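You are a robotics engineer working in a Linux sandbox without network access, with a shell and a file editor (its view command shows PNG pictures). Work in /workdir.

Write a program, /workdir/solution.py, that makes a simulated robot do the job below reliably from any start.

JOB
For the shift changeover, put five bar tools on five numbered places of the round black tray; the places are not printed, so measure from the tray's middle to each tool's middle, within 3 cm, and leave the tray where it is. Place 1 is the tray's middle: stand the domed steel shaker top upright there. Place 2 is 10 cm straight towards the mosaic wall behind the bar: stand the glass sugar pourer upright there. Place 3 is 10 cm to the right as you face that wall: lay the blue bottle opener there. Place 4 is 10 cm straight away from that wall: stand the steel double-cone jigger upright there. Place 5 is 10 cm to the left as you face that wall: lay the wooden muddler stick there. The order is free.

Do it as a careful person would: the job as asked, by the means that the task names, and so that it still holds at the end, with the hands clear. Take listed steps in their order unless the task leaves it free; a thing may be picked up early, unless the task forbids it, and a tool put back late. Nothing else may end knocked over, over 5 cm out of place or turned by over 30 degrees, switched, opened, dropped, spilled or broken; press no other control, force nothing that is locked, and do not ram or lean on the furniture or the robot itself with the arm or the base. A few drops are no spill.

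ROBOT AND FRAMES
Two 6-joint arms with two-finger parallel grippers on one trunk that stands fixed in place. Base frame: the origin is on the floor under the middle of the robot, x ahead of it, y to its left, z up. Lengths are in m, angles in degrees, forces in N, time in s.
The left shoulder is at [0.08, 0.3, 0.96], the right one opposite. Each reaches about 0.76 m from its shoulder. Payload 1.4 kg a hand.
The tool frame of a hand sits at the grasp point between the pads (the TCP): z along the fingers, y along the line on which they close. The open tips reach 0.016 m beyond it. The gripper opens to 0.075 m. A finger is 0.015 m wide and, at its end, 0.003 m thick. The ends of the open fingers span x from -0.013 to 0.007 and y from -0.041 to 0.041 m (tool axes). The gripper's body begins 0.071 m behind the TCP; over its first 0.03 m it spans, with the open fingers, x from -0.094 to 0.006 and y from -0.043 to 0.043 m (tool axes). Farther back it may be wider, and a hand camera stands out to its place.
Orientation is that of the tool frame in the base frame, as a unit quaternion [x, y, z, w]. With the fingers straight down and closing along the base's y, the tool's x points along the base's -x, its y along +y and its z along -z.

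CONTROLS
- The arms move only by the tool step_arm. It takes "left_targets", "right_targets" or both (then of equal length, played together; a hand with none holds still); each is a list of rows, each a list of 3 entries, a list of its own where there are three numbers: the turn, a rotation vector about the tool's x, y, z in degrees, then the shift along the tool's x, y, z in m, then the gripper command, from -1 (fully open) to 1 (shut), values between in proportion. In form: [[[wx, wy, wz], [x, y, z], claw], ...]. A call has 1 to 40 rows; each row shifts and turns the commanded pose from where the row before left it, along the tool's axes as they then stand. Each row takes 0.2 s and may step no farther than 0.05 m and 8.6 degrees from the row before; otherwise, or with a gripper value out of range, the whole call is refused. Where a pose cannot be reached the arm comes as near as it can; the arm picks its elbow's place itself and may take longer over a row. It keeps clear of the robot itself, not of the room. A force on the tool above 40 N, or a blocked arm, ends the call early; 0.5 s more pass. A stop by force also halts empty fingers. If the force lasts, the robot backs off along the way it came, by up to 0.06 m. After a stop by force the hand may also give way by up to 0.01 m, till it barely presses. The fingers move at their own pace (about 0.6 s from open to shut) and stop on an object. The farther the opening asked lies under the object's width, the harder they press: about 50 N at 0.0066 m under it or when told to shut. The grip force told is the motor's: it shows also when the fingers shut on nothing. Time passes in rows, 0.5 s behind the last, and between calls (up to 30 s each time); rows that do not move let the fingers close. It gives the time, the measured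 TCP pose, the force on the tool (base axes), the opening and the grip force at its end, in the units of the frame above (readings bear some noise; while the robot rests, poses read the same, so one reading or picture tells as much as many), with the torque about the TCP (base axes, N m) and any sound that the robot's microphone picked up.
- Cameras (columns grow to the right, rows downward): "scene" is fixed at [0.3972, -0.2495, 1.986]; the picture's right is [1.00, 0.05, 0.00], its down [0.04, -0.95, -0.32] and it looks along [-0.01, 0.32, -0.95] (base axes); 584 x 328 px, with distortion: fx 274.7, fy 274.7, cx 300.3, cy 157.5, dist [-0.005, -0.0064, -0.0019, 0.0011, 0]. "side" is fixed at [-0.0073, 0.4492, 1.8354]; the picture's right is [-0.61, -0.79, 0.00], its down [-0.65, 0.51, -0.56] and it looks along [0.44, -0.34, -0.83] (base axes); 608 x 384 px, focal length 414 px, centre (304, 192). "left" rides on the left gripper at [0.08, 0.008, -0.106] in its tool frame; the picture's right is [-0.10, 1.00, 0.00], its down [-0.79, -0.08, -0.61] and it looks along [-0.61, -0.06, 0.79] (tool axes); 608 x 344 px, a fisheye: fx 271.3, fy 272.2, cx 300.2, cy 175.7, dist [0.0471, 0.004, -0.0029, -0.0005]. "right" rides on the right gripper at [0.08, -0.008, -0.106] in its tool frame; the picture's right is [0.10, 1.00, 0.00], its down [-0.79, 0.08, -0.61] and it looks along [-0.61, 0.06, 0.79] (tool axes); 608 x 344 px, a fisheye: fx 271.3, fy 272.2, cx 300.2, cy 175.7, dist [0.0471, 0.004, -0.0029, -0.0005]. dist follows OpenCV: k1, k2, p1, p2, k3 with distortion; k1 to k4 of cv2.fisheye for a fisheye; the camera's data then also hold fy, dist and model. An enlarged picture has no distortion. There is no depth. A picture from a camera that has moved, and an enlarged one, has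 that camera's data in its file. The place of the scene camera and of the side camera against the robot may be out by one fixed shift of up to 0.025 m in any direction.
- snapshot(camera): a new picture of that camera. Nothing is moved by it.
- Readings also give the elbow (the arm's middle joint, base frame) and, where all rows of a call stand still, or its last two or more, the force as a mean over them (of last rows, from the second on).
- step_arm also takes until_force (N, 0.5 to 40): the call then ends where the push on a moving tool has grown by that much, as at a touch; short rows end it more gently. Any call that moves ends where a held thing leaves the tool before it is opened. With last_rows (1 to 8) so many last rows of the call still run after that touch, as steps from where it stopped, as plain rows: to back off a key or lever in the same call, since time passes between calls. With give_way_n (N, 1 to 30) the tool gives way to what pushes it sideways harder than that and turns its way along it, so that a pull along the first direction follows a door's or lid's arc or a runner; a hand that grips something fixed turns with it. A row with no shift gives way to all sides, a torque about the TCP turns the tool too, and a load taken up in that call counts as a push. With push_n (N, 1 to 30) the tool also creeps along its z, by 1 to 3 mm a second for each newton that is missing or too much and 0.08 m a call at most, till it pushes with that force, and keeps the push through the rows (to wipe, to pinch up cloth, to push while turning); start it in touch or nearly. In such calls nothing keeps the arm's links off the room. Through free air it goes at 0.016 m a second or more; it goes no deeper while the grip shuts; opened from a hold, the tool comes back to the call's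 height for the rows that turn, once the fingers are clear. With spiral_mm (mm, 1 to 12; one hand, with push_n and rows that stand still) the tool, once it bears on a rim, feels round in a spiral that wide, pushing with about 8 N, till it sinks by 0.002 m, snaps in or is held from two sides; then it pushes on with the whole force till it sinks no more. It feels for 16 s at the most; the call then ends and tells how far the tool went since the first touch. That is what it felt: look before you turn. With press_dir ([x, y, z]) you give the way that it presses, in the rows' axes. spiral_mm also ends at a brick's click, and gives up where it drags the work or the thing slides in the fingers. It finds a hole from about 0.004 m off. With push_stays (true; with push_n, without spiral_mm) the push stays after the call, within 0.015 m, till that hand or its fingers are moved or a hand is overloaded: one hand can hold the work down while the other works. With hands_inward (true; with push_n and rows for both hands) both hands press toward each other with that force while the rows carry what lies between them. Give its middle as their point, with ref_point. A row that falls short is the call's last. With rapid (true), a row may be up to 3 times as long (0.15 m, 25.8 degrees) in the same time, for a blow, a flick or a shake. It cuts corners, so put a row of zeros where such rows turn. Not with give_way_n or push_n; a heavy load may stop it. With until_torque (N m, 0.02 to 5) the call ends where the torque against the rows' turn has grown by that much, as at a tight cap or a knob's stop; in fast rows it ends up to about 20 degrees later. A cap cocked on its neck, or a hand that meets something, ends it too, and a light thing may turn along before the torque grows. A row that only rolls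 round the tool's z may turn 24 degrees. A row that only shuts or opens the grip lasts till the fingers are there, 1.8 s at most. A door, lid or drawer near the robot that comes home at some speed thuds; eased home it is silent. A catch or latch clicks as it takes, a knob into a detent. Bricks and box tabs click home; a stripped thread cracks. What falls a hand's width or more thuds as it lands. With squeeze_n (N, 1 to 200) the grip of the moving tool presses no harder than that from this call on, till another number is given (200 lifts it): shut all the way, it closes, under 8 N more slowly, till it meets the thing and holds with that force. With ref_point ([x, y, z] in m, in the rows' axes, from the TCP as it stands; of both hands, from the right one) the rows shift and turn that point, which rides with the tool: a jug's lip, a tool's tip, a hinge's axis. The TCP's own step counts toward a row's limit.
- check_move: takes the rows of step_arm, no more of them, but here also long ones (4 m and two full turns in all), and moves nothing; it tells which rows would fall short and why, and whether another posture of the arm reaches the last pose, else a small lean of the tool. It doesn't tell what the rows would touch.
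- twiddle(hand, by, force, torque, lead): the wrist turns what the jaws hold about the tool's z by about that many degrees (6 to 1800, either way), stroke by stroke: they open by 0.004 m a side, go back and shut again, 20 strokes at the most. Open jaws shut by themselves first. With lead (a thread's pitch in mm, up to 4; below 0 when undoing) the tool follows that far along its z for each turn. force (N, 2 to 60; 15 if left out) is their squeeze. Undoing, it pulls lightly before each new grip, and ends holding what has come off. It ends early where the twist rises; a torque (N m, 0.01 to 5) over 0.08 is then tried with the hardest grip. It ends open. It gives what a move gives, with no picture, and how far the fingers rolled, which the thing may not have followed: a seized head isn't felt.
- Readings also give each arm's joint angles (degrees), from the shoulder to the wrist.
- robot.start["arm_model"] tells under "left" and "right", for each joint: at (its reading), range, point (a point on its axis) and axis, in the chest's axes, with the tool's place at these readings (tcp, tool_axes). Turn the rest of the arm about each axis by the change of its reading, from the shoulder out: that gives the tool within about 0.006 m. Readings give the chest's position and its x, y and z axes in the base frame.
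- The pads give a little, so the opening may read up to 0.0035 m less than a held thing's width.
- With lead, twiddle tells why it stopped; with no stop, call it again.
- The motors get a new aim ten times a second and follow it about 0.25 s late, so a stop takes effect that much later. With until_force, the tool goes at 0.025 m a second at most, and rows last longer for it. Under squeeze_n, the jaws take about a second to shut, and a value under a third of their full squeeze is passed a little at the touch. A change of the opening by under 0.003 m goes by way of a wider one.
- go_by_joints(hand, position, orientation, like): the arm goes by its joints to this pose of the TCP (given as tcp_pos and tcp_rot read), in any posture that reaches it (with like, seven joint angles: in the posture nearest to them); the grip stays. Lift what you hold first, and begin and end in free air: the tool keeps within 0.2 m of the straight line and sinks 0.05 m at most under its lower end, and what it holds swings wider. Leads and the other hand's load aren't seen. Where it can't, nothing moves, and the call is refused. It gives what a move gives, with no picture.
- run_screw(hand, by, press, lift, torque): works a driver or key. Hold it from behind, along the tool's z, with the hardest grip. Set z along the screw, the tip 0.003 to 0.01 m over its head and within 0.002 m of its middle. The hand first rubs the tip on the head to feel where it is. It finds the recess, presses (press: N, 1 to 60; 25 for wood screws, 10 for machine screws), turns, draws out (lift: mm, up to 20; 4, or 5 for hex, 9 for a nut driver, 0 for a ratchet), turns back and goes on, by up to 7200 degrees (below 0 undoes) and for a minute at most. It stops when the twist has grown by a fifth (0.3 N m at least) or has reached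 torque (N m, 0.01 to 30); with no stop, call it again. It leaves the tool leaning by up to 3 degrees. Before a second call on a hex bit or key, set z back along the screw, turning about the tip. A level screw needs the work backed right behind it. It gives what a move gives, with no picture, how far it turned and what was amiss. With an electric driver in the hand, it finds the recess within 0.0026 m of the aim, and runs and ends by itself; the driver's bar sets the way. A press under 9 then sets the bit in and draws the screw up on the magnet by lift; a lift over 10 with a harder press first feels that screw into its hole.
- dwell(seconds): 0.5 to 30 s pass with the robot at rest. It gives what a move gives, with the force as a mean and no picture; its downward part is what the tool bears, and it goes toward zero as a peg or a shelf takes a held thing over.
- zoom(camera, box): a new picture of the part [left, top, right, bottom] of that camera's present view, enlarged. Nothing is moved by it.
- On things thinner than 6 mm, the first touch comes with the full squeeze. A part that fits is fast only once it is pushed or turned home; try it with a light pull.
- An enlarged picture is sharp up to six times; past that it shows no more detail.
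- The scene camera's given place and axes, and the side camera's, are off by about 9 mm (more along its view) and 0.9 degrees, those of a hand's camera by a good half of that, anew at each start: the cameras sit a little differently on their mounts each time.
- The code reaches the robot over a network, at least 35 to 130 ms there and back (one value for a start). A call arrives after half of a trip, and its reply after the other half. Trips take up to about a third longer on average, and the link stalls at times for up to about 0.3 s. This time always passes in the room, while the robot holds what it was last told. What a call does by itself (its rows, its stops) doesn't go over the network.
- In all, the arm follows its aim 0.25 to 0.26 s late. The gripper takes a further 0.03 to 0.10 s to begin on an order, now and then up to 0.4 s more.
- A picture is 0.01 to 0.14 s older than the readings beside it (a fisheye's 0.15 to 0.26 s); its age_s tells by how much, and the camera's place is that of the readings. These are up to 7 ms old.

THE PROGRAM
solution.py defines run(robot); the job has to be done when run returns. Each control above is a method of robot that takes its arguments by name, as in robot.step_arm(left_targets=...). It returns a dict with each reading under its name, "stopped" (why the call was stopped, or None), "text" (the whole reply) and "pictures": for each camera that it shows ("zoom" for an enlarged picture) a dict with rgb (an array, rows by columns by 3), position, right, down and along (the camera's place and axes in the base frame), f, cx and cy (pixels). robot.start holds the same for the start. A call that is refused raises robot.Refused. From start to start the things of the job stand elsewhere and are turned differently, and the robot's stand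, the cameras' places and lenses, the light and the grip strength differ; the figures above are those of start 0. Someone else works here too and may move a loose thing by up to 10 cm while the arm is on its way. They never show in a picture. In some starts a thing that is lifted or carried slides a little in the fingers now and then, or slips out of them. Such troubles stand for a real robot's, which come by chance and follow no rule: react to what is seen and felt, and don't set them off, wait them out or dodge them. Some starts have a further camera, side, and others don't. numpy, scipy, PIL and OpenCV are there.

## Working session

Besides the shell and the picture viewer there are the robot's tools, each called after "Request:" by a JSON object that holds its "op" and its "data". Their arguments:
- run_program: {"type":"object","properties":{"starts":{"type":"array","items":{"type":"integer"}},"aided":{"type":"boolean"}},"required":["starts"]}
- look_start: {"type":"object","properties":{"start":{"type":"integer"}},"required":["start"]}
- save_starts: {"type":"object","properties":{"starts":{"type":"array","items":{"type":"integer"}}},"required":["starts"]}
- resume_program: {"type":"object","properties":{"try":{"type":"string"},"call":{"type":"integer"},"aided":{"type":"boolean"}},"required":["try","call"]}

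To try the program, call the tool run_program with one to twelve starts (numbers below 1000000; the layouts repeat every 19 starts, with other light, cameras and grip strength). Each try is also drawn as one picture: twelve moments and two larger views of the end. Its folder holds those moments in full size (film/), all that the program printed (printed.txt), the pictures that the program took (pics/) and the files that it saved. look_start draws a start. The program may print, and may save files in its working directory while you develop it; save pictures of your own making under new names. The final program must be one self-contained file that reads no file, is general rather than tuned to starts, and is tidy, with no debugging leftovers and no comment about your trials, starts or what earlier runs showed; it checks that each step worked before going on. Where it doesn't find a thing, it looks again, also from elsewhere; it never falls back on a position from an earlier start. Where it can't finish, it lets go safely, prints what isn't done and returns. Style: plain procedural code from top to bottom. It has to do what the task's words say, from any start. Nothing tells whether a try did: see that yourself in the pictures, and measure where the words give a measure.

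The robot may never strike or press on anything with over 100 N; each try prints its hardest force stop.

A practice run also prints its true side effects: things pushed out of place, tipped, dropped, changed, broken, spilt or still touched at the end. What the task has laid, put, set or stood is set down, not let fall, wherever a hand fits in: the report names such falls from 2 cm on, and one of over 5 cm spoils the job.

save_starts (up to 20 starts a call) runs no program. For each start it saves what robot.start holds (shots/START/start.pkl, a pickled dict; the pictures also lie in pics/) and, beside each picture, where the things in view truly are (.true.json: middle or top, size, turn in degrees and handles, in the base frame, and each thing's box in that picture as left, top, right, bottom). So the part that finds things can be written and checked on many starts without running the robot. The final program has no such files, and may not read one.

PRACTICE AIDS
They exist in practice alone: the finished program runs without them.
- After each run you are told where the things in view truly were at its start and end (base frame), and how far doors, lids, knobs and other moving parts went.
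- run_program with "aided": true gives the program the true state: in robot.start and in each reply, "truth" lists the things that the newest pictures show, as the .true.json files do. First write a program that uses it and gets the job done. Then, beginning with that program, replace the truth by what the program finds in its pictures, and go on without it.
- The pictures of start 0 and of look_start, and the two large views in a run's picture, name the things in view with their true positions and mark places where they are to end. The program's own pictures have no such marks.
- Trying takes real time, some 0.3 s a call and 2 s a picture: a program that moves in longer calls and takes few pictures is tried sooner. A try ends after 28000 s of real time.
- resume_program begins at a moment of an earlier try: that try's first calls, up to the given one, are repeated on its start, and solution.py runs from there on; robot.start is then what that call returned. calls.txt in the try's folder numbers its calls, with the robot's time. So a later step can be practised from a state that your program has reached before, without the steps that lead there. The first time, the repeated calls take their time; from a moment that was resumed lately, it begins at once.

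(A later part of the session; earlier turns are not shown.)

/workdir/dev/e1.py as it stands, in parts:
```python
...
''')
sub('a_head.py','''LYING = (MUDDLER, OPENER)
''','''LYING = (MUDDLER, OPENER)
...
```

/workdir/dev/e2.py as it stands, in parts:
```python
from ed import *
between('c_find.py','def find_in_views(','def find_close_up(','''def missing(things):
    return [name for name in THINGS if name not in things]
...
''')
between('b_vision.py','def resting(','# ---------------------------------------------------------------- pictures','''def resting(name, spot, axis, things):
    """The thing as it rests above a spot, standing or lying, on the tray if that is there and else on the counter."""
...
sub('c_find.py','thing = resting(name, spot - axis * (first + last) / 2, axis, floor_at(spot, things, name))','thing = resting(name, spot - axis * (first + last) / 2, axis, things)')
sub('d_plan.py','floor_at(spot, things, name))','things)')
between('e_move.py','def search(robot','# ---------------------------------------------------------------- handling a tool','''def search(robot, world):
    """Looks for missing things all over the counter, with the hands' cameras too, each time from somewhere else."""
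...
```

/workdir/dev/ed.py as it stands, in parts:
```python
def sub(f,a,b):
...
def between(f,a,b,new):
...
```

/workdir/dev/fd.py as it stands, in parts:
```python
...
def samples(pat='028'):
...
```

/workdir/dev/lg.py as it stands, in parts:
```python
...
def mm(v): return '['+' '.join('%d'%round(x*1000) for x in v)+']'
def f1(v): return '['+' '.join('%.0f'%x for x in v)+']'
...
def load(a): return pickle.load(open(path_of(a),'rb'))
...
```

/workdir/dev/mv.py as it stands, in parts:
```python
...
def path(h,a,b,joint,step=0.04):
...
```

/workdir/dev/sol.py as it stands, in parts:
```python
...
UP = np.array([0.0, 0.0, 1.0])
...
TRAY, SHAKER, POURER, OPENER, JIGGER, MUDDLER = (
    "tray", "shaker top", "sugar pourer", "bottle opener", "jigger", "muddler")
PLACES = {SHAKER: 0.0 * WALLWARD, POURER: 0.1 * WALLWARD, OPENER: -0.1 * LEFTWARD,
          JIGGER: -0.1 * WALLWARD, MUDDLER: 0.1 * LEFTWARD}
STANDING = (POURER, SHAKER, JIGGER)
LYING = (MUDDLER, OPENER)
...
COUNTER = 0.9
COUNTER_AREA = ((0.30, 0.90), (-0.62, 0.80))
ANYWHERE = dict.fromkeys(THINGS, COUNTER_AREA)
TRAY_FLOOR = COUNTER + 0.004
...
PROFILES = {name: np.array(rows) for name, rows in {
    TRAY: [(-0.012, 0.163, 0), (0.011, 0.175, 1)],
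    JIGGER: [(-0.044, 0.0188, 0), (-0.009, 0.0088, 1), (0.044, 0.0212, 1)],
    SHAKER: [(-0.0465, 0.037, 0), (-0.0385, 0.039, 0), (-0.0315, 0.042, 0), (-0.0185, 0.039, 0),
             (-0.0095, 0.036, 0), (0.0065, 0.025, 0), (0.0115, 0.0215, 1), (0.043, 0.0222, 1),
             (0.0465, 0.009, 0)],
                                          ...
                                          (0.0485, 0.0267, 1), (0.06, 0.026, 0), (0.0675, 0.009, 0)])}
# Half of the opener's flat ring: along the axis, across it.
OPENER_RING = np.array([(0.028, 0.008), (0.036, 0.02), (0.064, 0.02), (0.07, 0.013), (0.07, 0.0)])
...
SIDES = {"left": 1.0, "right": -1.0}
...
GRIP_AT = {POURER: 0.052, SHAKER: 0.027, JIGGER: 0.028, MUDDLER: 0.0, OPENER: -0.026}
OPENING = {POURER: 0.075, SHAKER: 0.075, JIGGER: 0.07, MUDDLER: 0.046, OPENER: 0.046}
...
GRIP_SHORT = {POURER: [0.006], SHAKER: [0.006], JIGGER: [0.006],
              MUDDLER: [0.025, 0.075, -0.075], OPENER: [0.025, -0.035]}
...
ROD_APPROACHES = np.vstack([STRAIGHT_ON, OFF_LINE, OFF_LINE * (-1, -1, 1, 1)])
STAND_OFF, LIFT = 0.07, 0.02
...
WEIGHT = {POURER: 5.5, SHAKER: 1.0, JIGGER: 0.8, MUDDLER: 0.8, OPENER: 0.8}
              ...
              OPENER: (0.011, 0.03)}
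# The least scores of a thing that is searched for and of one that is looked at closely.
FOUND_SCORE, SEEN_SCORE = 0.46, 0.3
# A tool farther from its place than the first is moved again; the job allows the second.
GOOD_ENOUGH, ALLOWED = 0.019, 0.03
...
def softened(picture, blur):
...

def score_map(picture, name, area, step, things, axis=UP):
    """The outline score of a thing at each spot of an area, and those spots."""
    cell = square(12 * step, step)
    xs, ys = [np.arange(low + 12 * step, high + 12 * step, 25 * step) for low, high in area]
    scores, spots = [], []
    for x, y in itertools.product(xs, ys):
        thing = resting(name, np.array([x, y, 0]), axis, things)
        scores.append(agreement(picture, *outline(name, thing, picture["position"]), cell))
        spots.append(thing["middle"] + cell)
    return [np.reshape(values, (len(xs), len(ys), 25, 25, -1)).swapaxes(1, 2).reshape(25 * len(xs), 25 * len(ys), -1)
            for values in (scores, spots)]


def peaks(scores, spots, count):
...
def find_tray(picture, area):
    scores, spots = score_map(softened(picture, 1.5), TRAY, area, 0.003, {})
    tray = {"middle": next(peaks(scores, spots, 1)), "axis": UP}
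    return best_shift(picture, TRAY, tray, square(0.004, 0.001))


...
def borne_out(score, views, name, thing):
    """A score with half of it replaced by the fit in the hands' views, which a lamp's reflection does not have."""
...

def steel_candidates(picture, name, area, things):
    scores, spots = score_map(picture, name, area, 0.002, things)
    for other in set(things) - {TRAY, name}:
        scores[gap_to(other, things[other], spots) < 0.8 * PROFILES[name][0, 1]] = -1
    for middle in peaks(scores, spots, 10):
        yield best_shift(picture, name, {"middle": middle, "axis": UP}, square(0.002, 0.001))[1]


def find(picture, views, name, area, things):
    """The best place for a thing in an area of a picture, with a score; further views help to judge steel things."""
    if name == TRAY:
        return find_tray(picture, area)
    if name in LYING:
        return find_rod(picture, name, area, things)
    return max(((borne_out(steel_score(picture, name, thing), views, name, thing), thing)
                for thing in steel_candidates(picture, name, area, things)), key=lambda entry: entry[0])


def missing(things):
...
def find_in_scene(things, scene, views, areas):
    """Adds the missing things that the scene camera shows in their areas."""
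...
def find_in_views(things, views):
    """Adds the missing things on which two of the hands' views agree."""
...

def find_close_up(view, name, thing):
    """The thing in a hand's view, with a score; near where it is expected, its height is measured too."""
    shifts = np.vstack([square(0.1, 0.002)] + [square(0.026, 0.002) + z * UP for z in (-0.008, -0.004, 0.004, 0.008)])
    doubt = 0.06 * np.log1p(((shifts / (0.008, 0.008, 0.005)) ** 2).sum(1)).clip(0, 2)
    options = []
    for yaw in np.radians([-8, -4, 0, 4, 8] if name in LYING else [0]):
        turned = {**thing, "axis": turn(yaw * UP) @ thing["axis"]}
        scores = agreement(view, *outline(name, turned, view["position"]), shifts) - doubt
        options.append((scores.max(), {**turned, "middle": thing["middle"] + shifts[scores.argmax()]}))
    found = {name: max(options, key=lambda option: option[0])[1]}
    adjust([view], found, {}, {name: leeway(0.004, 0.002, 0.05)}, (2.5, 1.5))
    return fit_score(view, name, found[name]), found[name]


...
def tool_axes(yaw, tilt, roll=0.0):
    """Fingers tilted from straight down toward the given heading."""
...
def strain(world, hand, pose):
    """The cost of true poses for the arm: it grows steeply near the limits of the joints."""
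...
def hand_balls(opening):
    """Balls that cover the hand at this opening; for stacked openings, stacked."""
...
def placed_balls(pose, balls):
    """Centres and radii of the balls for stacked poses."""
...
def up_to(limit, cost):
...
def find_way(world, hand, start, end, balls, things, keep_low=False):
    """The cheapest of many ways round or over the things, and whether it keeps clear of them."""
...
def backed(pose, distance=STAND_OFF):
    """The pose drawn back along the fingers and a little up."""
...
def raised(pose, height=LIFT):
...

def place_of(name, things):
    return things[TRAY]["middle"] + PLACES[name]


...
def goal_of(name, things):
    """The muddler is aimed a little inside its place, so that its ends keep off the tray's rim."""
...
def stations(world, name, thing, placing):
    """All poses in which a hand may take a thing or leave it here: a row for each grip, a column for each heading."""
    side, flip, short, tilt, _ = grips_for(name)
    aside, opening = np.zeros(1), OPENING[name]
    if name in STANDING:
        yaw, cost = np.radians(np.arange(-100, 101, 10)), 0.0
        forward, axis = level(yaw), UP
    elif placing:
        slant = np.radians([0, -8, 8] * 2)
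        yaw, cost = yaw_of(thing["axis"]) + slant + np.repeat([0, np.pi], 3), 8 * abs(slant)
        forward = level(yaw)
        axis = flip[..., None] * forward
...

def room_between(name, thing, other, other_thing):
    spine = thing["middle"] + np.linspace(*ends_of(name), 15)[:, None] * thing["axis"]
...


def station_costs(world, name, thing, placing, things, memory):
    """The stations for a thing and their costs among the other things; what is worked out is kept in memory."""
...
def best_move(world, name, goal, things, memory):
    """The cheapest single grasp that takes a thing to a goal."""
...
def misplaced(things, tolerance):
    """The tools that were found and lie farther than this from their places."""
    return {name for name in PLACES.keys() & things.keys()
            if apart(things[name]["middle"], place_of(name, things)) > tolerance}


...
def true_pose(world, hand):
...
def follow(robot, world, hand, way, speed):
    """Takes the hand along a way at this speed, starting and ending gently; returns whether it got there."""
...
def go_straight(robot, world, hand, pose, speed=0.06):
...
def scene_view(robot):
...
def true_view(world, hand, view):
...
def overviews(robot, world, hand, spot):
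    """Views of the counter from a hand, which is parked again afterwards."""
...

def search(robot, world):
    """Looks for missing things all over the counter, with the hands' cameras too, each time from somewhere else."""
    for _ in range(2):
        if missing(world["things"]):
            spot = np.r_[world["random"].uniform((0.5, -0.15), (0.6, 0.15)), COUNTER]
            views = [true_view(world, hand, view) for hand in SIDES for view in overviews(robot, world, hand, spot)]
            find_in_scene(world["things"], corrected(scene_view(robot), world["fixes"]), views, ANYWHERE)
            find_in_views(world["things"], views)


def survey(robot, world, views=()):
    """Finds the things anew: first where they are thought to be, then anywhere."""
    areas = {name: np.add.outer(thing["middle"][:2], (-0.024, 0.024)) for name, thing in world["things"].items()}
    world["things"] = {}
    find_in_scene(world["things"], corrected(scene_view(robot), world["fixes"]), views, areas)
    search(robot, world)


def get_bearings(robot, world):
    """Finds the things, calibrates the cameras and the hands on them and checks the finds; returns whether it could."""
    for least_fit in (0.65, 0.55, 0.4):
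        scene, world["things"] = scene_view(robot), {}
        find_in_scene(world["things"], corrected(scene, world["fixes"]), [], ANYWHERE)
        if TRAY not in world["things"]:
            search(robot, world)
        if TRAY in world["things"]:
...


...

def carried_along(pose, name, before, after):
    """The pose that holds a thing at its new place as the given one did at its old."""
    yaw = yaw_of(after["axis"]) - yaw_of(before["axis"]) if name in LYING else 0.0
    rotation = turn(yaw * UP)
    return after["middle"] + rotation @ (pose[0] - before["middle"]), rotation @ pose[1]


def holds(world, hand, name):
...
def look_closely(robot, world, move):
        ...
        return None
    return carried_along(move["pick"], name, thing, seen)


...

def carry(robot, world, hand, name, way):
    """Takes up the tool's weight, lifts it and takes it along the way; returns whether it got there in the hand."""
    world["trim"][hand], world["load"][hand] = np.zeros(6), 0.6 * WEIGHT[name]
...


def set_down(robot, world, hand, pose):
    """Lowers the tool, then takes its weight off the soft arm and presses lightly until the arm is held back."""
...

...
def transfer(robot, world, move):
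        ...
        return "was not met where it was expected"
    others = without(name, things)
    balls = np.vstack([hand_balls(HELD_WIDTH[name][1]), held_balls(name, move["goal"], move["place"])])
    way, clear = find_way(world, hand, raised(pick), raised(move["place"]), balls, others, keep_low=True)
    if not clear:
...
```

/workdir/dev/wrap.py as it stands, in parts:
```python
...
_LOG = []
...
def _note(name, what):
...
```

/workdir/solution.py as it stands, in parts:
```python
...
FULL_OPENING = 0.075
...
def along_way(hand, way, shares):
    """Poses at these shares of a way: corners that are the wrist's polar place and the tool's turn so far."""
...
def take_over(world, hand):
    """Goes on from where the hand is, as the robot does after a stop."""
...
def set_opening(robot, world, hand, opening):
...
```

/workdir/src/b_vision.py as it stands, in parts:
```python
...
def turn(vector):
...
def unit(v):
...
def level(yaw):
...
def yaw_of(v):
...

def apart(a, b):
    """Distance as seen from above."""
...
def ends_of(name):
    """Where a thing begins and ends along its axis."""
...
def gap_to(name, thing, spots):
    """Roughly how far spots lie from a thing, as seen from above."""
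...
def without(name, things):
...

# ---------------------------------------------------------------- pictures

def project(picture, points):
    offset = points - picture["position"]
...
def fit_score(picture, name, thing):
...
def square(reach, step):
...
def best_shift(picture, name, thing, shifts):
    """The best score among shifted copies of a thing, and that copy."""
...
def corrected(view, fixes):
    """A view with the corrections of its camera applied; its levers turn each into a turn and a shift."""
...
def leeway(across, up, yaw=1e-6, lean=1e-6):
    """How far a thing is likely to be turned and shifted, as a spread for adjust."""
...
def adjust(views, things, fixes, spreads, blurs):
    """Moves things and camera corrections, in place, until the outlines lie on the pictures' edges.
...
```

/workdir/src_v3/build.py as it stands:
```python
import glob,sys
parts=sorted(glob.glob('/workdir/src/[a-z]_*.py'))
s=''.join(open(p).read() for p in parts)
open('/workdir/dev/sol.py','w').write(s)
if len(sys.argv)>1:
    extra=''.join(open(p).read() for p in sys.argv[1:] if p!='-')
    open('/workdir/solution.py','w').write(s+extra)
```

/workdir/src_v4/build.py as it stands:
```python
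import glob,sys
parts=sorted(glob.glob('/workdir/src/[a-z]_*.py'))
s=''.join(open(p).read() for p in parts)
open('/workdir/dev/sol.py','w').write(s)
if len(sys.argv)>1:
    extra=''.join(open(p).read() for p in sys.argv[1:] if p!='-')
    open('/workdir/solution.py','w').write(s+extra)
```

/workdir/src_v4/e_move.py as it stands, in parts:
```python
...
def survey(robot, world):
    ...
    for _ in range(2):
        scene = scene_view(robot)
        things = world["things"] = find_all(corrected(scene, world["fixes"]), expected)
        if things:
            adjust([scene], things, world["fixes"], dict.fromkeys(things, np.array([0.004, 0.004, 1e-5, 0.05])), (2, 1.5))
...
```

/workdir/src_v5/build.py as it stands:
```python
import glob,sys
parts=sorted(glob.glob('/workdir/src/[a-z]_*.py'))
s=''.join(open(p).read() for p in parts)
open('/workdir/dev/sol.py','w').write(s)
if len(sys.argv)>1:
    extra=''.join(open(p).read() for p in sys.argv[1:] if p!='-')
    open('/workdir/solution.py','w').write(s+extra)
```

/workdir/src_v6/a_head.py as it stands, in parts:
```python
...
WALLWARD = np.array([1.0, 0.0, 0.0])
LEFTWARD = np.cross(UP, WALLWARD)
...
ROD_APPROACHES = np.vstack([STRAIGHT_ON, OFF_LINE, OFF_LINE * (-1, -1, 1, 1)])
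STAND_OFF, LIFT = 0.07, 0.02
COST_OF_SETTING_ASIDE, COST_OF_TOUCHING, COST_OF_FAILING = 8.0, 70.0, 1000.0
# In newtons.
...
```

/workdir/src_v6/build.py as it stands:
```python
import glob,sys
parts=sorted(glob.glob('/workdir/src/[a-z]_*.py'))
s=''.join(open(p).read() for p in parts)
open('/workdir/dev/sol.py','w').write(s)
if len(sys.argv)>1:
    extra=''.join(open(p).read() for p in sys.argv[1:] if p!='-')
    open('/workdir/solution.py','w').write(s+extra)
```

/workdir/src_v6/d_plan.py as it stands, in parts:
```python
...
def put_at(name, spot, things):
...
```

```bash
cd /workdir/src; python - <<'E'
import sys; sys.path.insert(0,'/workdir/dev')
from ed import sub, between
sub('a_head.py','''# Half of the opener's flat ring''','''# How many degrees from upright each standing tool's axis is when the tool lies on its side.
FALLEN_TILT = {POURER: 93, SHAKER: 104, JIGGER: 88}
# Half of the opener's flat ring''')
sub('a_head.py','''# The least scores of a thing that is searched for and of one that is looked at closely.
FOUND_SCORE, SEEN_SCORE = 0.46, 0.3
''','''# The least scores of a thing that is searched for, of one that is surely upright and of one that is looked at closely.
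FOUND_SCORE, UPRIGHT_SCORE, SEEN_SCORE = 0.46, 0.55, 0.3
''')
sub('b_vision.py','''def apart(a, b):''','''def swing_between(a, b):
    """The rotation vector of the least turn from one direction to another."""
    normal = np.cross(a, b)
    return unit(normal) * np.arctan2(np.linalg.norm(normal), a @ b)


def apart(a, b):''')
sub('b_vision.py','''

# ---------------------------------------------------------------- pictures''','''

def upset(name, thing):
    """Whether a tool that should stand leans, lies or is perched on the tray's rim."""
    foot = thing["middle"][2] + ends_of(name)[0]
    return name in STANDING and (thing["axis"][2] < 0.99 or foot > TRAY_FLOOR + 0.012)


# ---------------------------------------------------------------- pictures''')
between('c_find.py','def steel_candidates(','def find(','''def free_peaks(picture, name, area, step, things, axis, count):
    """The middles at which a steel thing with this axis fits best, leaving out the places of the other things."""
    scores, spots = score_map(picture, name, area, step, things, axis)
    for other in set(things) - {TRAY, name}:
        scores[gap_to(other, things[other], spots) < 0.8 * PROFILES[name][0, 1]] = -1
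    return peaks(scores, spots, count)


def upright_candidates(picture, name, area, things):
    for middle in free_peaks(picture, name, area, 0.002, things, UP, 10):
        yield best_shift(picture, name, {"middle": middle, "axis": UP}, square(0.002, 0.001))[1]


def upset_candidates(picture, name, things):
    """Scored poses in which a standing tool is perched on the tray's rim, leans on it or lies."""
    soft = softened(picture, 1.8)
    for tilt, rise, count in ((0, 0.024, 1), (25, 0, 8), (FALLEN_TILT[name], 0, 24)):
        for axis in turn(np.radians(tilt) * level(np.arange(count) * 2 * np.pi / count)) @ UP:
            for middle in free_peaks(soft, name, COUNTER_AREA, 0.006, things, axis, 3):
                ray = picture["position"] - middle
                thing = {"middle": middle + rise * ray / ray[2], "axis": axis}
                yield best_shift(picture, name, thing, square(0.004, 0.002))


''')
sub('c_find.py','for thing in steel_candidates(picture, name, area, things))','for thing in upright_candidates(picture, name, area, things))')
sub('c_find.py','def score_map(picture, name, area, step, things, axis=UP):','def score_map(picture, name, area, step, things, axis):')
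sub('c_find.py','TRAY, area, 0.003, {})','TRAY, area, 0.003, {}, UP)')
sub('c_find.py','''def find_close_up(view, name, thing):''','''def find_upset(things, scene, views, name, old_edges):
    """Unless a standing tool shows clearly upright, looks for it in other poses among the scene's new edges."""
    best = borne_out(fit_score(scene, name, things[name]), views, name, things[name]) if name in things else FOUND_SCORE
    if best < UPRIGHT_SCORE:
        candidates = upset_candidates({**scene, "edges": scene["edges"] - old_edges}, name, things)
        for _, thing in sorted(candidates, key=lambda entry: -entry[0])[:12]:
            found = {name: thing}
            adjust([scene, *views], found, {}, {name: leeway(0.006, 0.006, 0.15, 0.15)}, (3, 2, 1.5))
            score = borne_out(fit_score(scene, name, found[name]), views, name, found[name])
            if score > best:
                best, things[name] = score, found[name]


def find_close_up(view, name, thing):''')
sub('c_find.py','for yaw in np.radians([-8, -4, 0, 4, 8] if name in LYING else [0]):','for yaw in np.radians([-8, -4, 0, 4, 8] if thing["axis"][2] < 0.5 else [0]):')
# planning
sub('d_plan.py','''def place_of(name, things):''','''def lifting(pose, name, thing):
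    """The poses through which a gripped tool is lifted; an upset one is stood up about its foot on the way."""
    if not upset(name, thing):
        return [raised(pose)]
    foot = thing["middle"] + ends_of(name)[0] * thing["axis"]
    rise = max(COUNTER + 2 * LIFT - foot[2], 0.0)
    shares = np.linspace(0.25, 1, 4)
    return [(foot + (pose[0] - foot) @ rotation.T + share * rise * UP, rotation @ pose[1])
            for share, rotation in zip(shares, turn(shares[:, None] * swing_between(thing["axis"], UP)))]


def place_of(name, things):''')
between('d_plan.py','    aside, opening = np.zeros(1), OPENING[name]','def room_between','''    aside, opening, frame = np.zeros(1), OPENING[name], np.eye(3)
    if name in STANDING:
        yaw, cost = np.radians(np.arange(-180, 180, 5) if upset(name, thing) else np.arange(-100, 101, 10)), 0.0
        frame = turn(swing_between(UP, thing["axis"]))
        forward, axis = level(yaw) @ frame.T, thing["axis"]
    elif placing:
        slant = np.radians([0, -8, 8] * 2)
        yaw, cost = yaw_of(thing["axis"]) + slant + np.repeat([0, np.pi], 3), 8 * abs(slant)
        forward = level(yaw)
        axis = flip[..., None] * forward
    else:
        askew, aside, opening, cost = ROD_APPROACHES.T
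        axis, forward = thing["axis"], flip[..., None] * thing["axis"]
        yaw = yaw_of(forward) + np.radians(askew)
    axes = frame @ tool_axes(yaw, tilt)
    shape = axes.shape[:2]
    position = thing["middle"] + GRIP_AT[name] * axis - short[..., None] * forward + aside[:, None] * axes[..., 1]
    if name in LYING:
        position[..., 2] += 0.003 + 0.016 * np.cos(tilt) + 0.007 * np.sin(abs(tilt)) - PROFILES[name][:, 1].max()
    pose = position, axes
    stages = [pose, backed(pose, STAND_OFF / 2), backed(pose), *lifting(pose, name, thing)]
    for hand, sign in SIDES.items():
        cost = cost + np.where(side == sign, up_to(3.5, np.max([strain(world, hand, stage) for stage in stages], 0)), 0)
    opening, reached = np.broadcast_to(opening, shape), np.isfinite(cost)
    balls = [placed_balls((p[reached], r[reached]), hand_balls(share * opening[reached]))
             for (p, r), share in [(stage, 1) for stage in stages] + [(pose, 0.72), (pose, 0.45)]]
    return {"pose": pose, "opening": opening, "axis": np.broadcast_to(axis, position.shape), "cost": cost,
            "reached": reached, "balls": [np.concatenate(part, 1) for part in zip(*balls)]}


''')
sub('d_plan.py','''    """The tools that were found and lie farther than this from their places."""
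    return {name for name in PLACES.keys() & things.keys()
            if apart(things[name]["middle"], place_of(name, things)) > tolerance}''','''    """The tools that were found and are upset or lie farther than this from their places."""
    return {name for name in PLACES.keys() & things.keys()
            if upset(name, things[name]) or apart(things[name]["middle"], place_of(name, things)) > tolerance}''')
# moving
between('e_move.py','def search(robot, world):','def get_bearings','''def search(robot, world):
    """Looks for missing things all over the counter, with the hands' cameras too, each time from somewhere else."""
    things = world["things"]
    for _ in range(2):
        sought = missing(things)
        if sought:
            spot = np.r_[world["random"].uniform((0.5, -0.15), (0.6, 0.15)), COUNTER]
            views = [true_view(world, hand, view) for hand in SIDES for view in overviews(robot, world, hand, spot)]
            scene = corrected(scene_view(robot), world["fixes"])
            find_in_scene(things, scene, views, ANYWHERE)
            find_in_views(things, views)
            for name in sorted(set(sought) & set(STANDING)):
                find_upset(things, scene, views, name, world["first edges"])


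def survey(robot, world, views=()):
    """Finds the things anew: first where they are thought to stand or lie, then anywhere."""
    areas = {name: np.add.outer(thing["middle"][:2], (-0.024, 0.024))
             for name, thing in world["things"].items() if not upset(name, thing)}
    world["things"] = {}
    find_in_scene(world["things"], corrected(scene_view(robot), world["fixes"]), views, areas)
    search(robot, world)


''')
sub('e_move.py','''        scene, world["things"] = scene_view(robot), {}
''','''        scene = scene_view(robot)
        world["things"], world["first edges"] = {}, scene["edges"]
''')
sub('e_move.py','''def carried_along(pose, name, before, after):
    """The pose that holds a thing at its new place as the given one did at its old."""
    yaw = yaw_of(after["axis"]) - yaw_of(before["axis"]) if name in LYING else 0.0
    rotation = turn(yaw * UP)
''','''def carried_along(pose, before, after):
    """The pose that holds a thing at its new place as the given one did at its old."""
    rotation = turn(swing_between(before["axis"], after["axis"]))
''')
sub('e_move.py','carried_along(move["pick"], name, thing, seen)','carried_along(move["pick"], thing, seen)')
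between('e_move.py','def carry(robot','def set_down','''def carry(robot, world, hand, name, lift, way):
    """Takes up the tool's weight, lifts it and takes it along the way; returns whether it got there in the hand."""
    world["trim"][hand], world["load"][hand] = np.zeros(6), 0.6 * WEIGHT[name]
    if all(go_straight(robot, world, hand, pose, 0.04) for pose in [world["aim"][hand], *lift[:-1]]):
        world["load"][hand] = WEIGHT[name]
        follow(robot, world, hand, way, 0.11)
    return holds(world, hand, name) and apart(true_pose(world, hand)[0], way[1][0]) < 0.025


''')
sub('e_move.py','''    others = without(name, things)
    balls''','''    others, lift = without(name, things), lifting(pick, name, things[name])
    balls''')
sub('e_move.py','find_way(world, hand, raised(pick), raised(move["place"])','find_way(world, hand, lift[-1], raised(move["place"])')
sub('e_move.py','carry(robot, world, hand, name, way):\n        trouble','carry(robot, world, hand, name, lift, way):\n        trouble')
E
python build.py; cd ../dev; cat > fk.py <<'E'
"""can the fallen samples be righted?"""
from fd import *
import sol,time,os
if not os.path.exists('fs.pkl'):
    R=dict(pickle.load(open('ff0.pkl','rb'))+pickle.load(open('ff1.pkl','rb')))
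    pickle.dump([(j,run,name,truth,things,raw[3],R[j]) for j,(run,name,truth,things,drop,raw) in enumerate(samples())],open('fs.pkl','wb'))
S=pickle.load(open('fs.pkl','rb'))
def grips2(name):
    flips, steepest = ((1, -1), 54) if name in LYING else ((1,), 90)
    tilts = np.radians(np.arange(steepest, -10 if name in LYING else -80, -3))
    grips = np.array(list(itertools.product((1, -1), flips, (0, *GRIP_SHORT[name]), tilts)))
    side, flip, short, tilt = grips.T[..., None]
    return side, flip, short, tilt, 1.5 * (tilt - 0.4) ** 2 + 3.0 * (short != 0) + 1000 * short ** 2
g0=sol.grips_for
if __name__=='__main__':
  for j,run,name,truth,things,fixes,th in S:
    if not upset(name,th) or apart(th['middle'],np.array(truth['centre']))>.01 or j in(26,): continue
    name=str(name); world={'fixes':fixes,'misses':{n:[] for n in PLACES}}
    T={**{k:v for k,v in things.items() if k==TRAY or v['middle'][2]>.94 or k in LYING},name:th}; out=''
    for g in (g0,grips2):
        sol.grips_for=g; mem={}
        pk=station_costs(world,name,th,False,T,mem)[1]
        m=best_move(world,name,goal_of(name,T),T,mem)
        tl=np.degrees(g(name)[3][:,0]); ok=np.isfinite(pk.min(1))
        out+=' | picks %3d tilts %s cost %.1f %s t %.0f'%(ok.sum(),f1([tl[ok].min(),tl[ok].max()]) if ok.any() else '-',m['cost'],m['hand'][0],tl[m['grip']])
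    print('%2d'%j,name[:6],mm(th['middle'][:2]),'tilt %.0f yaw %4.0f'%(np.degrees(np.arccos(th['axis'][2])),np.degrees(yaw_of(th['axis']))),out)
E
python fk.py
```

```text
 0 jigger [419 218] tilt 93 yaw  -90  | picks  26 tilts [54 90] cost 3.7 l t 66 | picks  30 tilts [-78 90] cost 3.7 l t 66
 1 shaker [438 -43] tilt 2 yaw   51  | picks  84 tilts [24 87] cost 0.2 l t 39 | picks 145 tilts [-75 87] cost 0.2 l t 39
 2 sugar  [689 -73] tilt 99 yaw  -43  | picks   0 tilts - cost inf l t 90 | picks   0 tilts - cost inf l t 90
 3 sugar  [668 20] tilt 93 yaw  -27  | picks   0 tilts - cost inf l t 90 | picks   0 tilts - cost inf l t 90
 4 shaker [476 -18] tilt 1 yaw  -88  | picks  80 tilts [27 87] cost 0.3 l t 39 | picks 137 tilts [-75 87] cost 0.3 l t 39
 5 jigger [442 246] tilt 92 yaw -103  | picks  27 tilts [51 90] cost 5.3 l t 63 | picks  45 tilts [-78 90] cost 5.3 l t 63
 6 jigger [546 269] tilt 86 yaw   59  | picks  15 tilts [69 90] cost 14.8 l t 75 | picks  15 tilts [69 90] cost 14.8 l t 75
 7 shaker [363 -259] tilt 104 yaw -129  | picks   5 tilts [84 90] cost inf l t 90 | picks   5 tilts [84 90] cost inf l t 90
 8 sugar  [539 -248] tilt 89 yaw  -83  | picks  12 tilts [72 90] cost 9.8 r t 84 | picks  28 tilts [-78 90] cost 9.8 r t 84
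 9 sugar  [727 -72] tilt 89 yaw  -35  | picks   0 tilts - cost inf l t 90 | picks   0 tilts - cost inf l t 90
10 jigger [461 196] tilt 88 yaw  -78  | picks  24 tilts [57 90] cost 3.9 l t 66 | picks  24 tilts [57 90] cost 3.9 l t 66
12 sugar  [630 -121] tilt 93 yaw  -60  | picks  14 tilts [69 90] cost 13.8 r t 90 | picks  14 tilts [69 90] cost 13.8 r t 90
13 shaker [480 72] tilt 102 yaw   92  | picks   3 tilts [87 90] cost inf l t 90 | picks  19 tilts [-78 90] cost 10.3 l t -60
14 jigger [477 225] tilt 91 yaw  -90  | picks  26 tilts [54 90] cost 3.5 l t 66 | picks  34 tilts [-78 90] cost 3.5 l t 66
15 shaker [417 -109] tilt 22 yaw -127  | picks  88 tilts [-9 90] cost 0.4 l t 45 | picks 144 tilts [-75 90] cost 0.4 l t 45
16 jigger [461 150] tilt 89 yaw  -62  | picks  25 tilts [72 90] cost 16.3 l t 75 | picks  25 tilts [72 90] cost 16.3 l t 75
18 jigger [507 350] tilt 89 yaw -112  | picks   0 tilts - cost inf l t 90 | picks   5 tilts [-57 -45] cost inf l t 90
21 sugar  [734 -64] tilt 89 yaw  -45  | picks   0 tilts - cost inf l t 90 | picks   0 tilts - cost inf l t 90
22 shaker [484 -139] tilt 103 yaw -102  | picks   3 tilts [87 90] cost inf l t 90 | picks  20 tilts [-78 90] cost inf l t 90
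24 sugar  [693 -192] tilt 91 yaw  -61  | picks  13 tilts [72 90] cost 6.0 r t 81 | picks  13 tilts [72 90] cost 6.0 r t 81
25 jigger [522 122] tilt 88 yaw  -67  | picks  26 tilts [72 90] cost 13.5 l t 75 | picks  26 tilts [72 90] cost 13.5 l t 75
27 shaker [532 -42] tilt 25 yaw   51  | picks  59 tilts [39 90] cost 0.6 l t 51 | picks  59 tilts [39 90] cost 0.6 l t 51
28 jigger [563 154] tilt 87 yaw  -63  | picks   6 tilts [84 90] cost inf l t 90 | picks   6 tilts [84 90] cost inf l t 90
29 sugar  [749 -166] tilt 92 yaw  -65  | picks   5 tilts [84 90] cost 15.8 r t 90 | picks   5 tilts [84 90] cost 15.8 r t 90
30 sugar  [723 -189] tilt 90 yaw  -66  | picks  10 tilts [75 90] cost 14.8 r t 81 | picks  10 tilts [75 90] cost 14.8 r t 81
31 shaker [504 -140] tilt 26 yaw -115  | picks  66 tilts [24 90] cost 0.9 r t 54 | picks 106 tilts [-78 90] cost 0.9 r t 54
32 jigger [653 241] tilt 87 yaw   -9  | picks   0 tilts - cost inf l t 90 | picks   0 tilts - cost inf l t 90
34 shaker [476 -263] tilt 103 yaw -173  | picks   0 tilts - cost inf l t 90 | picks   0 tilts - cost inf l t 90
```

```bash
cd /workdir/src; python - <<'E'
import sys; sys.path.insert(0,'/workdir/dev')
from ed import sub, between
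sub('a_head.py','''STAND_OFF, LIFT = 0.07, 0.02
''','''# The share of its tilt that the hand takes out of an upset tool; from there the tool settles on its foot when set down.
RIGHTED = {POURER: 0.83, SHAKER: 0.75, JIGGER: 0.87}
STAND_OFF, LIFT = 0.07, 0.02
''')
sub('d_plan.py','''def lifting(pose, name, thing):''','''def righting(name, thing):
    """The rotation vector by which the hand stands a tool up."""
    return RIGHTED[name] * swing_between(thing["axis"], UP)


def lifting(pose, name, thing):''')
sub('d_plan.py','turn(shares[:, None] * swing_between(thing["axis"], UP))','turn(shares[:, None] * righting(name, thing))')
sub('d_plan.py','frame = turn(swing_between(UP, thing["axis"]))','frame = turn(-righting(name, thing))')
E
python build.py; cd ../dev; cat > fk2.py <<'E'
from fk import *
for j,run,name,truth,things,fixes,th in S:
    if not upset(name,th) or apart(th['middle'],np.array(truth['centre']))>.01 or j in(26,) or th['axis'][2]>.5: continue
    name=str(name); world={'fixes':fixes,'misses':{n:[] for n in PLACES}}
    T={**{k:v for k,v in things.items() if k==TRAY or v['middle'][2]>.94 or k in LYING},name:th}; out=''
    for g in (g0,grips2):
        sol.grips_for=g; mem={}
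        pk=station_costs(world,name,th,False,T,mem)[1]
        m=best_move(world,name,goal_of(name,T),T,mem); tag='goal'
        if m['cost']>8:
            beside = [ahead * WALLWARD + side * aside * LEFTWARD for ahead in (-0.09, -0.02) for side in (1, -1) for aside in (0.25, 0.32, 0.4)]
            m2=min([best_move(world, name, put_at(name, T[TRAY]["middle"] + offset, T), T, mem) for offset in [0.9 * place for place in PLACES.values()] + beside],key=lambda m:m['cost'])
            if m2['cost']+4<m['cost']: m=m2; tag='side'
        tl=np.degrees(g(name)[3][:,0]); ok=np.isfinite(pk.min(1))
        out+=' | picks %3d %s %s cost %.1f %s t %.0f'%(ok.sum(),f1([tl[ok].min(),tl[ok].max()]) if ok.any() else '-',tag,m['cost'],m['hand'][0],tl[m['grip']])
    print('%2d'%j,name[:6],mm(th['middle'][:2]),'yaw %4.0f'%(np.degrees(yaw_of(th['axis']))),out)
E
python fk2.py
```

```text
 0 jigger [419 218] yaw  -90  | picks  33 [42 90] goal cost 2.8 l t 63 | picks  45 [-78 90] goal cost 2.8 l t 63
 2 sugar  [689 -73] yaw  -43  | picks   1 [90 90] goal cost 16.3 r t 90 | picks   1 [90 90] goal cost 16.3 r t 90
 3 sugar  [668 20] yaw  -27  | picks   0 - goal cost inf l t 90 | picks   0 - goal cost inf l t 90
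 5 jigger [442 246] yaw -103  | picks  37 [36 90] goal cost 3.7 l t 48 | picks  61 [-78 90] goal cost 3.7 l t 48
 6 jigger [546 269] yaw   59  | picks  21 [60 90] goal cost 7.2 l t 72 | picks  21 [60 90] goal cost 7.2 l t 72
 7 shaker [363 -259] yaw -129  | picks  20 [36 90] goal cost 12.2 l t 69 | picks  60 [-75 90] side cost 6.8 r t -30
 8 sugar  [539 -248] yaw  -83  | picks  20 [60 90] goal cost 7.3 r t 78 | picks  40 [-78 90] goal cost 7.3 r t 78
 9 sugar  [727 -72] yaw  -35  | picks   0 - goal cost inf l t 90 | picks   0 - goal cost inf l t 90
10 jigger [461 196] yaw  -78  | picks  30 [48 90] goal cost 2.9 l t 66 | picks  32 [-78 90] goal cost 2.9 l t 66
12 sugar  [630 -121] yaw  -60  | picks   8 [57 90] goal cost 12.0 r t 90 | picks   8 [57 90] goal cost 12.0 r t 90
13 shaker [480 72] yaw   92  | picks  38 [39 84] goal cost 6.0 l t 51 | picks  80 [-78 84] goal cost 6.0 l t 51
14 jigger [477 225] yaw  -90  | picks  34 [42 90] goal cost 2.9 l t 60 | picks  48 [-78 90] goal cost 2.9 l t 60
16 jigger [461 150] yaw  -62  | picks  36 [63 90] goal cost 8.9 l t 72 | picks  36 [63 90] goal cost 8.9 l t 72
18 jigger [507 350] yaw -112  | picks  25 [45 81] goal cost 10.4 l t 60 | picks  35 [-48 81] goal cost 10.4 l t 60
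21 sugar  [734 -64] yaw  -45  | picks   1 [90 90] goal cost 29.2 r t 90 | picks   1 [90 90] goal cost 29.2 r t 90
22 shaker [484 -139] yaw -102  | picks  51 [36 90] goal cost 4.8 r t 57 | picks  96 [-78 90] goal cost 4.8 r t 57
24 sugar  [693 -192] yaw  -61  | picks  18 [66 90] goal cost 5.4 r t 84 | picks  18 [66 90] goal cost 5.4 r t 84
25 jigger [522 122] yaw  -67  | picks  36 [63 90] goal cost 9.3 l t 72 | picks  36 [63 90] goal cost 9.3 l t 72
28 jigger [563 154] yaw  -63  | picks  16 [75 90] goal cost 49.5 l t 75 | picks  16 [75 90] goal cost 49.5 l t 75
29 sugar  [749 -166] yaw  -65  | picks   8 [81 90] side cost 7.4 r t 84 | picks   8 [81 90] side cost 7.4 r t 84
30 sugar  [723 -189] yaw  -66  | picks  13 [72 90] goal cost 10.7 r t 87 | picks  13 [72 90] goal cost 10.7 r t 87
32 jigger [653 241] yaw   -9  | picks   0 - goal cost inf l t 90 | picks   0 - goal cost inf l t 90
34 shaker [476 -263] yaw -173  | picks   0 - goal cost inf l t 90 | picks   0 - goal cost inf l t 90
```

```bash
cd /workdir; cat > dev/wrap_drop2.py <<'E'


# ======== development only: let one standing thing go at the rim, to practise the recovery
_play, _carry = play, carry
_open_at = [None]
_rng = np.random.default_rng(int(_tm.time() * 1000) % 100000)
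_victim = [[SHAKER, SHAKER, SHAKER, POURER, POURER, JIGGER][_rng.integers(6)]]
_note('find_upset', lambda a, r: (a[3], a[0].get(a[3])))
_note('transfer', lambda a, r: r)
def play(robot, world, hand, rows):
    if _open_at[0] is None: return _play(robot, world, hand, rows)
    k, width = _open_at[0]; _open_at[0] = None
    claws = [1.0 if i < len(rows) - k else 1 - 2 * width / FULL_OPENING for i in range(len(rows))]
    world["reading"] = robot.step_arm(**{hand + "_targets": [[r[:3], r[3:], c] for r, c in zip(rows.tolist(), claws)]})
    world["opening"][hand] = width
    take_over(world, hand)
    return False
def carry(robot, world, hand, name, lift, way):
    if not _victim or name != _victim[0]: return _carry(robot, world, hand, name, lift, way)
    _victim.pop()
    r = _rng.uniform(*{SHAKER: (0.135, 0.2), POURER: (0.145, 0.185), JIGGER: (0.145, 0.18)}[name])
    k = int(_rng.choice([2, 4, 5]))
    poses = along_way(hand, way, np.linspace(0, 1, 200))
    i = np.argmax(apart(poses[0], world['things'][TRAY]['middle']) < r - {2: 0, 4: 0.012, 5: 0.025}[k])
    world["trim"][hand], world["load"][hand] = np.zeros(6), WEIGHT[name]
    go_straight(robot, world, hand, world["aim"][hand], 0.04)
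    for j in (i // 4, i // 2):
        go_straight(robot, world, hand, (poses[0][j], poses[1][j]), 0.11)
    _open_at[0] = (k, min(0.075, world["reading"][hand + "_gripper_width"] + 0.012))
    go_straight(robot, world, hand, (poses[0][i], poses[1][i]), 0.11)
    set_opening(robot, world, hand, 0.075)
    _LOG.append(('note', 'drop', (name, r, k, true_pose(world, hand)[0]), 0))
    return False
def print(*a): _LOG.append(('note', 'print', ' '.join(map(str, a)), 0))
E
cat > dev/ds.py <<'E'
"""drop-recovery summary"""
from lg import *
NM={'round tray':TRAY}
for f in sorted(glob.glob('/workdir/runs/%s*/log.pkl'%sys.argv[1])):
    L=pickle.load(open(f,'rb')); n=0; T={}; ev=[]; v=None; cur=None; want=False
    for e in L:
        if e[0]=='refused': ev.append('REFUSED '+e[3][:50])
        if e[0]=='call':
            n+=1; r=e[3]
            for t in r.get('truth') or []:
                nm=NM.get(t['name'],t['name']); T[nm]=t
                if want and nm==v and e[1]=='zoom': ev.append('-> t%d z%d %s'%(t['tilt'],1000*t['centre'][2]-900,mm((np.array(t['centre'])-T[TRAY]['centre']-PLACES[v])[:2]))); want=False
            if r.get('stopped'): ev.append('%d STOP %s'%(n,r['stopped'][11:70]))
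        if e[0]=='note':
            k,x=e[1],e[2]
            if k=='drop': v=x[0]; ev.append('%d DROP %s'%(n,v[:6]))
            if k=='find_upset': ev.append('[%s %s]'%(x[0][:3],'none' if x[1] is None else 't%.0f y%.0f e%s'%(np.degrees(np.arccos(min(1,x[1]['axis'][2]))),np.degrees(yaw_of(x[1]['axis'])),mm(x[1]['middle']-T[x[0]]['centre']))))
            if k=='next_move' and x[0]:
                cur=x[0]['name']
                if v: ev.append('%d %s'%(n,cur[:3])+(' %s t%.0f c%.0f'%(x[0]['hand'][0],np.degrees(np.arccos(-x[0]['place'][1][2,2])),x[0]['cost']) if cur==v else ''))
            if k=='find_close_up' and cur==v: ev.append('look %.2f %s'%(x[2][0],mm(x[2][1]['middle']-x[1]['middle'])))
            if k=='transfer':
                if x and 'DROP' not in ev[-1]: ev.append('!'+x[:22])
                want=cur==v
            if k=='print' and 'Not' in x: ev.append(x)
    err={a:np.hypot(*(np.array(T[a]['centre'])-T[TRAY]['centre']-PLACES[a])[:2]) for a in PLACES}
    ok=max(err.values())<.03 and all(T[a]['tilt']<5 for a in STANDING)
    print(f.split('/')[3],'OK' if ok else 'FAIL',' '.join(ev))
E
cd src; python build.py ../dev/wrap.py ../dev/wrap_drop2.py; cd ..; python -c "import solution"
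```

```text
(no output)
```

Request:
{"op": "run_program", "data": {"starts": [143,144,145,146,147,148,149,150], "aided": true}}

```text
start 143: the program ran to its end; ended at 855 s after 330 calls; force stops 0; side effects: sugar pourer tipped; sugar pourer was dropped, not set down; picture: runs/029_start143/film.png
truly, at the start (base frame, m): shaker top middle [0.487, -0.367, 0.946], turned 179.0 degrees; round tray middle [0.566, -0.102, 0.912], turned -90.0 degrees; sugar pourer middle [0.662, -0.473, 0.967], turned -59.0 degrees; bottle opener middle [0.495, -0.472, 0.912], turned 0.0 degrees; jigger middle [0.647, 0.296, 0.944], turned 102.0 degrees; muddler middle [0.602, 0.15, 0.914], turned 0.0 degrees
truly, at the end (base frame, m): shaker top middle [0.572, -0.101, 0.95], turned -171.0 degrees; round tray middle [0.569, -0.101, 0.912], turned -90.0 degrees; sugar pourer middle [0.501, -0.051, 0.935], turned -47.0 degrees; bottle opener middle [0.572, -0.2, 0.916], turned 1.0 degrees; jigger middle [0.647, 0.296, 0.944], turned 102.0 degrees; muddler middle [0.57, 0.018, 0.917], turned -2.0 degrees

start 144: the program ran to its end; ended at 693 s after 305 calls; force stops 0; side effects: jigger tipped; jigger was dropped, not set down; jigger was let fall 6 cm into its place; picture: runs/029_start144/film.png
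truly, at the start (base frame, m): shaker top middle [0.62, -0.224, 0.946], turned -67.0 degrees; round tray middle [0.623, 0.049, 0.912], turned -90.0 degrees; sugar pourer middle [0.803, -0.208, 0.967], turned -176.0 degrees; bottle opener middle [0.742, -0.368, 0.912], turned 0.0 degrees; jigger middle [0.704, 0.514, 0.944], turned 105.0 degrees; muddler middle [0.635, 0.341, 0.914], turned 0.0 degrees
truly, at the end (base frame, m): shaker top middle [0.632, 0.048, 0.95], turned -41.0 degrees; round tray middle [0.623, 0.049, 0.912], turned -90.0 degrees; sugar pourer middle [0.731, 0.043, 0.971], turned -146.0 degrees; bottle opener middle [0.622, -0.052, 0.916], turned 1.0 degrees; jigger middle [0.589, 0.13, 0.936], turned 137.0 degrees; muddler middle [0.624, 0.129, 0.916], turned 0.0 degrees

start 145: the program ran to its end; ended at 1030 s after 426 calls; force stops 0; side effects: sugar pourer tipped; sugar pourer was dropped, not set down; picture: runs/029_start145/film.png
truly, at the start (base frame, m): shaker top middle [0.501, -0.206, 0.946], turned 82.0 degrees; round tray middle [0.559, 0.081, 0.912], turned -90.0 degrees; sugar pourer middle [0.666, -0.278, 0.967], turned 109.0 degrees; bottle opener middle [0.546, -0.358, 0.912], turned 0.0 degrees; jigger middle [0.647, 0.526, 0.944], turned 12.0 degrees; muddler middle [0.494, 0.394, 0.914], turned 0.0 degrees
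truly, at the end (base frame, m): shaker top middle [0.422, -0.171, 0.946], turned 89.0 degrees; round tray middle [0.559, 0.081, 0.912], turned -90.0 degrees; sugar pourer middle [0.749, -0.148, 0.931], turned 31.0 degrees; bottle opener middle [0.562, -0.019, 0.916], turned 1.0 degrees; jigger middle [0.463, 0.085, 0.948], turned -35.0 degrees; muddler middle [0.559, 0.176, 0.918], turned 0.0 degrees

start 146: the program ran to its end; ended at 780 s after 321 calls; force stops 0; side effects: jigger tipped; jigger was dropped, not set down; jigger was let fall 6 cm into its place; picture: runs/029_start146/film.png
truly, at the start (base frame, m): shaker top middle [0.52, -0.182, 0.946], turned -13.0 degrees; round tray middle [0.572, 0.115, 0.912], turned -90.0 degrees; sugar pourer middle [0.664, -0.169, 0.967], turned 114.0 degrees; bottle opener middle [0.637, -0.271, 0.912], turned 0.0 degrees; jigger middle [0.667, 0.443, 0.944], turned 152.0 degrees; muddler middle [0.651, 0.372, 0.914], turned 0.0 degrees
truly, at the end (base frame, m): shaker top middle [0.579, 0.113, 0.95], turned 17.0 degrees; round tray middle [0.572, 0.115, 0.912], turned -90.0 degrees; sugar pourer middle [0.675, 0.111, 0.971], turned 134.0 degrees; bottle opener middle [0.573, 0.016, 0.916], turned 0.0 degrees; jigger middle [0.55, 0.201, 0.924], turned 172.0 degrees; muddler middle [0.589, 0.21, 0.937], turned 1.0 degrees

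start 147: the program ran to its end; ended at 469 s after 225 calls; force stops 0; side effects: sugar pourer tipped; sugar pourer was dropped, not set down; picture: runs/029_start147/film.png
truly, at the start (base frame, m): shaker top middle [0.519, -0.158, 0.946], turned 6.0 degrees; round tray middle [0.52, 0.099, 0.912], turned -90.0 degrees; sugar pourer middle [0.674, -0.17, 0.967], turned -56.0 degrees; bottle opener middle [0.612, -0.313, 0.912], turned 0.0 degrees; jigger middle [0.541, 0.52, 0.944], turned 177.0 degrees; muddler middle [0.646, 0.352, 0.914], turned 0.0 degrees
truly, at the end (base frame, m): shaker top middle [0.528, 0.098, 0.95], turned 26.0 degrees; round tray middle [0.52, 0.099, 0.912], turned -90.0 degrees; sugar pourer middle [0.721, -0.109, 0.931], turned 82.0 degrees; bottle opener middle [0.525, -0.003, 0.916], turned -1.0 degrees; jigger middle [0.423, 0.101, 0.948], turned 128.0 degrees; muddler middle [0.52, 0.192, 0.918], turned 0.0 degrees

start 148: the program ran to its end; ended at 504 s after 216 calls; force stops 0; side effects: cocktail shaker lid was dropped, not set down; picture: runs/029_start148/film.png
truly, at the start (base frame, m): shaker top middle [0.416, -0.194, 0.946], turned 82.0 degrees; round tray middle [0.581, 0.088, 0.912], turned -90.0 degrees; sugar pourer middle [0.528, -0.173, 0.967], turned -127.0 degrees; bottle opener middle [0.56, -0.409, 0.912], turned 0.0 degrees; jigger middle [0.489, 0.549, 0.944], turned 97.0 degrees; muddler middle [0.577, 0.31, 0.914], turned 0.0 degrees
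truly, at the end (base frame, m): shaker top middle [0.581, -0.033, 0.938], turned 41.0 degrees; round tray middle [0.582, 0.087, 0.912], turned -90.0 degrees; sugar pourer middle [0.686, 0.083, 0.971], turned -95.0 degrees; bottle opener middle [0.56, -0.409, 0.912], turned 0.0 degrees; jigger middle [0.487, 0.087, 0.948], turned 37.0 degrees; muddler middle [0.584, 0.182, 0.918], turned 0.0 degrees

start 149: the program ran to its end; ended at 1417 s after 602 calls; force stops 0; side effects: sugar pourer tipped; sugar pourer was dropped, not set down; picture: runs/029_start149/film.png
truly, at the start (base frame, m): shaker top middle [0.559, -0.339, 0.946], turned -15.0 degrees; round tray middle [0.526, -0.063, 0.912], turned -90.0 degrees; sugar pourer middle [0.68, -0.385, 0.967], turned 120.0 degrees; bottle opener middle [0.51, -0.506, 0.912], turned 0.0 degrees; jigger middle [0.571, 0.346, 0.944], turned -105.0 degrees; muddler middle [0.645, 0.178, 0.914], turned 0.0 degrees
truly, at the end (base frame, m): shaker top middle [0.462, 0.172, 0.946], turned 23.0 degrees; round tray middle [0.526, -0.063, 0.912], turned -90.0 degrees; sugar pourer middle [0.582, -0.107, 0.935], turned -85.0 degrees; bottle opener middle [0.526, -0.163, 0.916], turned 2.0 degrees; jigger middle [0.43, -0.065, 0.948], turned -177.0 degrees; muddler middle [0.528, 0.033, 0.917], turned -1.0 degrees

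start 150: the program ran to its end; ended at 455 s after 209 calls; force stops 0; side effects: none; picture: runs/029_start150/film.png
truly, at the start (base frame, m): shaker top middle [0.42, -0.11, 0.946], turned -90.0 degrees; round tray middle [0.483, 0.123, 0.912], turned -90.0 degrees; sugar pourer middle [0.677, -0.182, 0.967], turned -35.0 degrees; bottle opener middle [0.545, -0.186, 0.912], turned 0.0 degrees; jigger middle [0.501, 0.59, 0.944], turned 116.0 degrees; muddler middle [0.478, 0.368, 0.914], turned 0.0 degrees
truly, at the end (base frame, m): shaker top middle [0.487, 0.118, 0.95], turned -94.0 degrees; round tray middle [0.484, 0.122, 0.912], turned -90.0 degrees; sugar pourer middle [0.591, 0.12, 0.971], turned -5.0 degrees; bottle opener middle [0.489, 0.022, 0.916], turned 1.0 degrees; jigger middle [0.391, 0.122, 0.948], turned 57.0 degrees; muddler middle [0.488, 0.215, 0.918], turned 1.0 degrees
```

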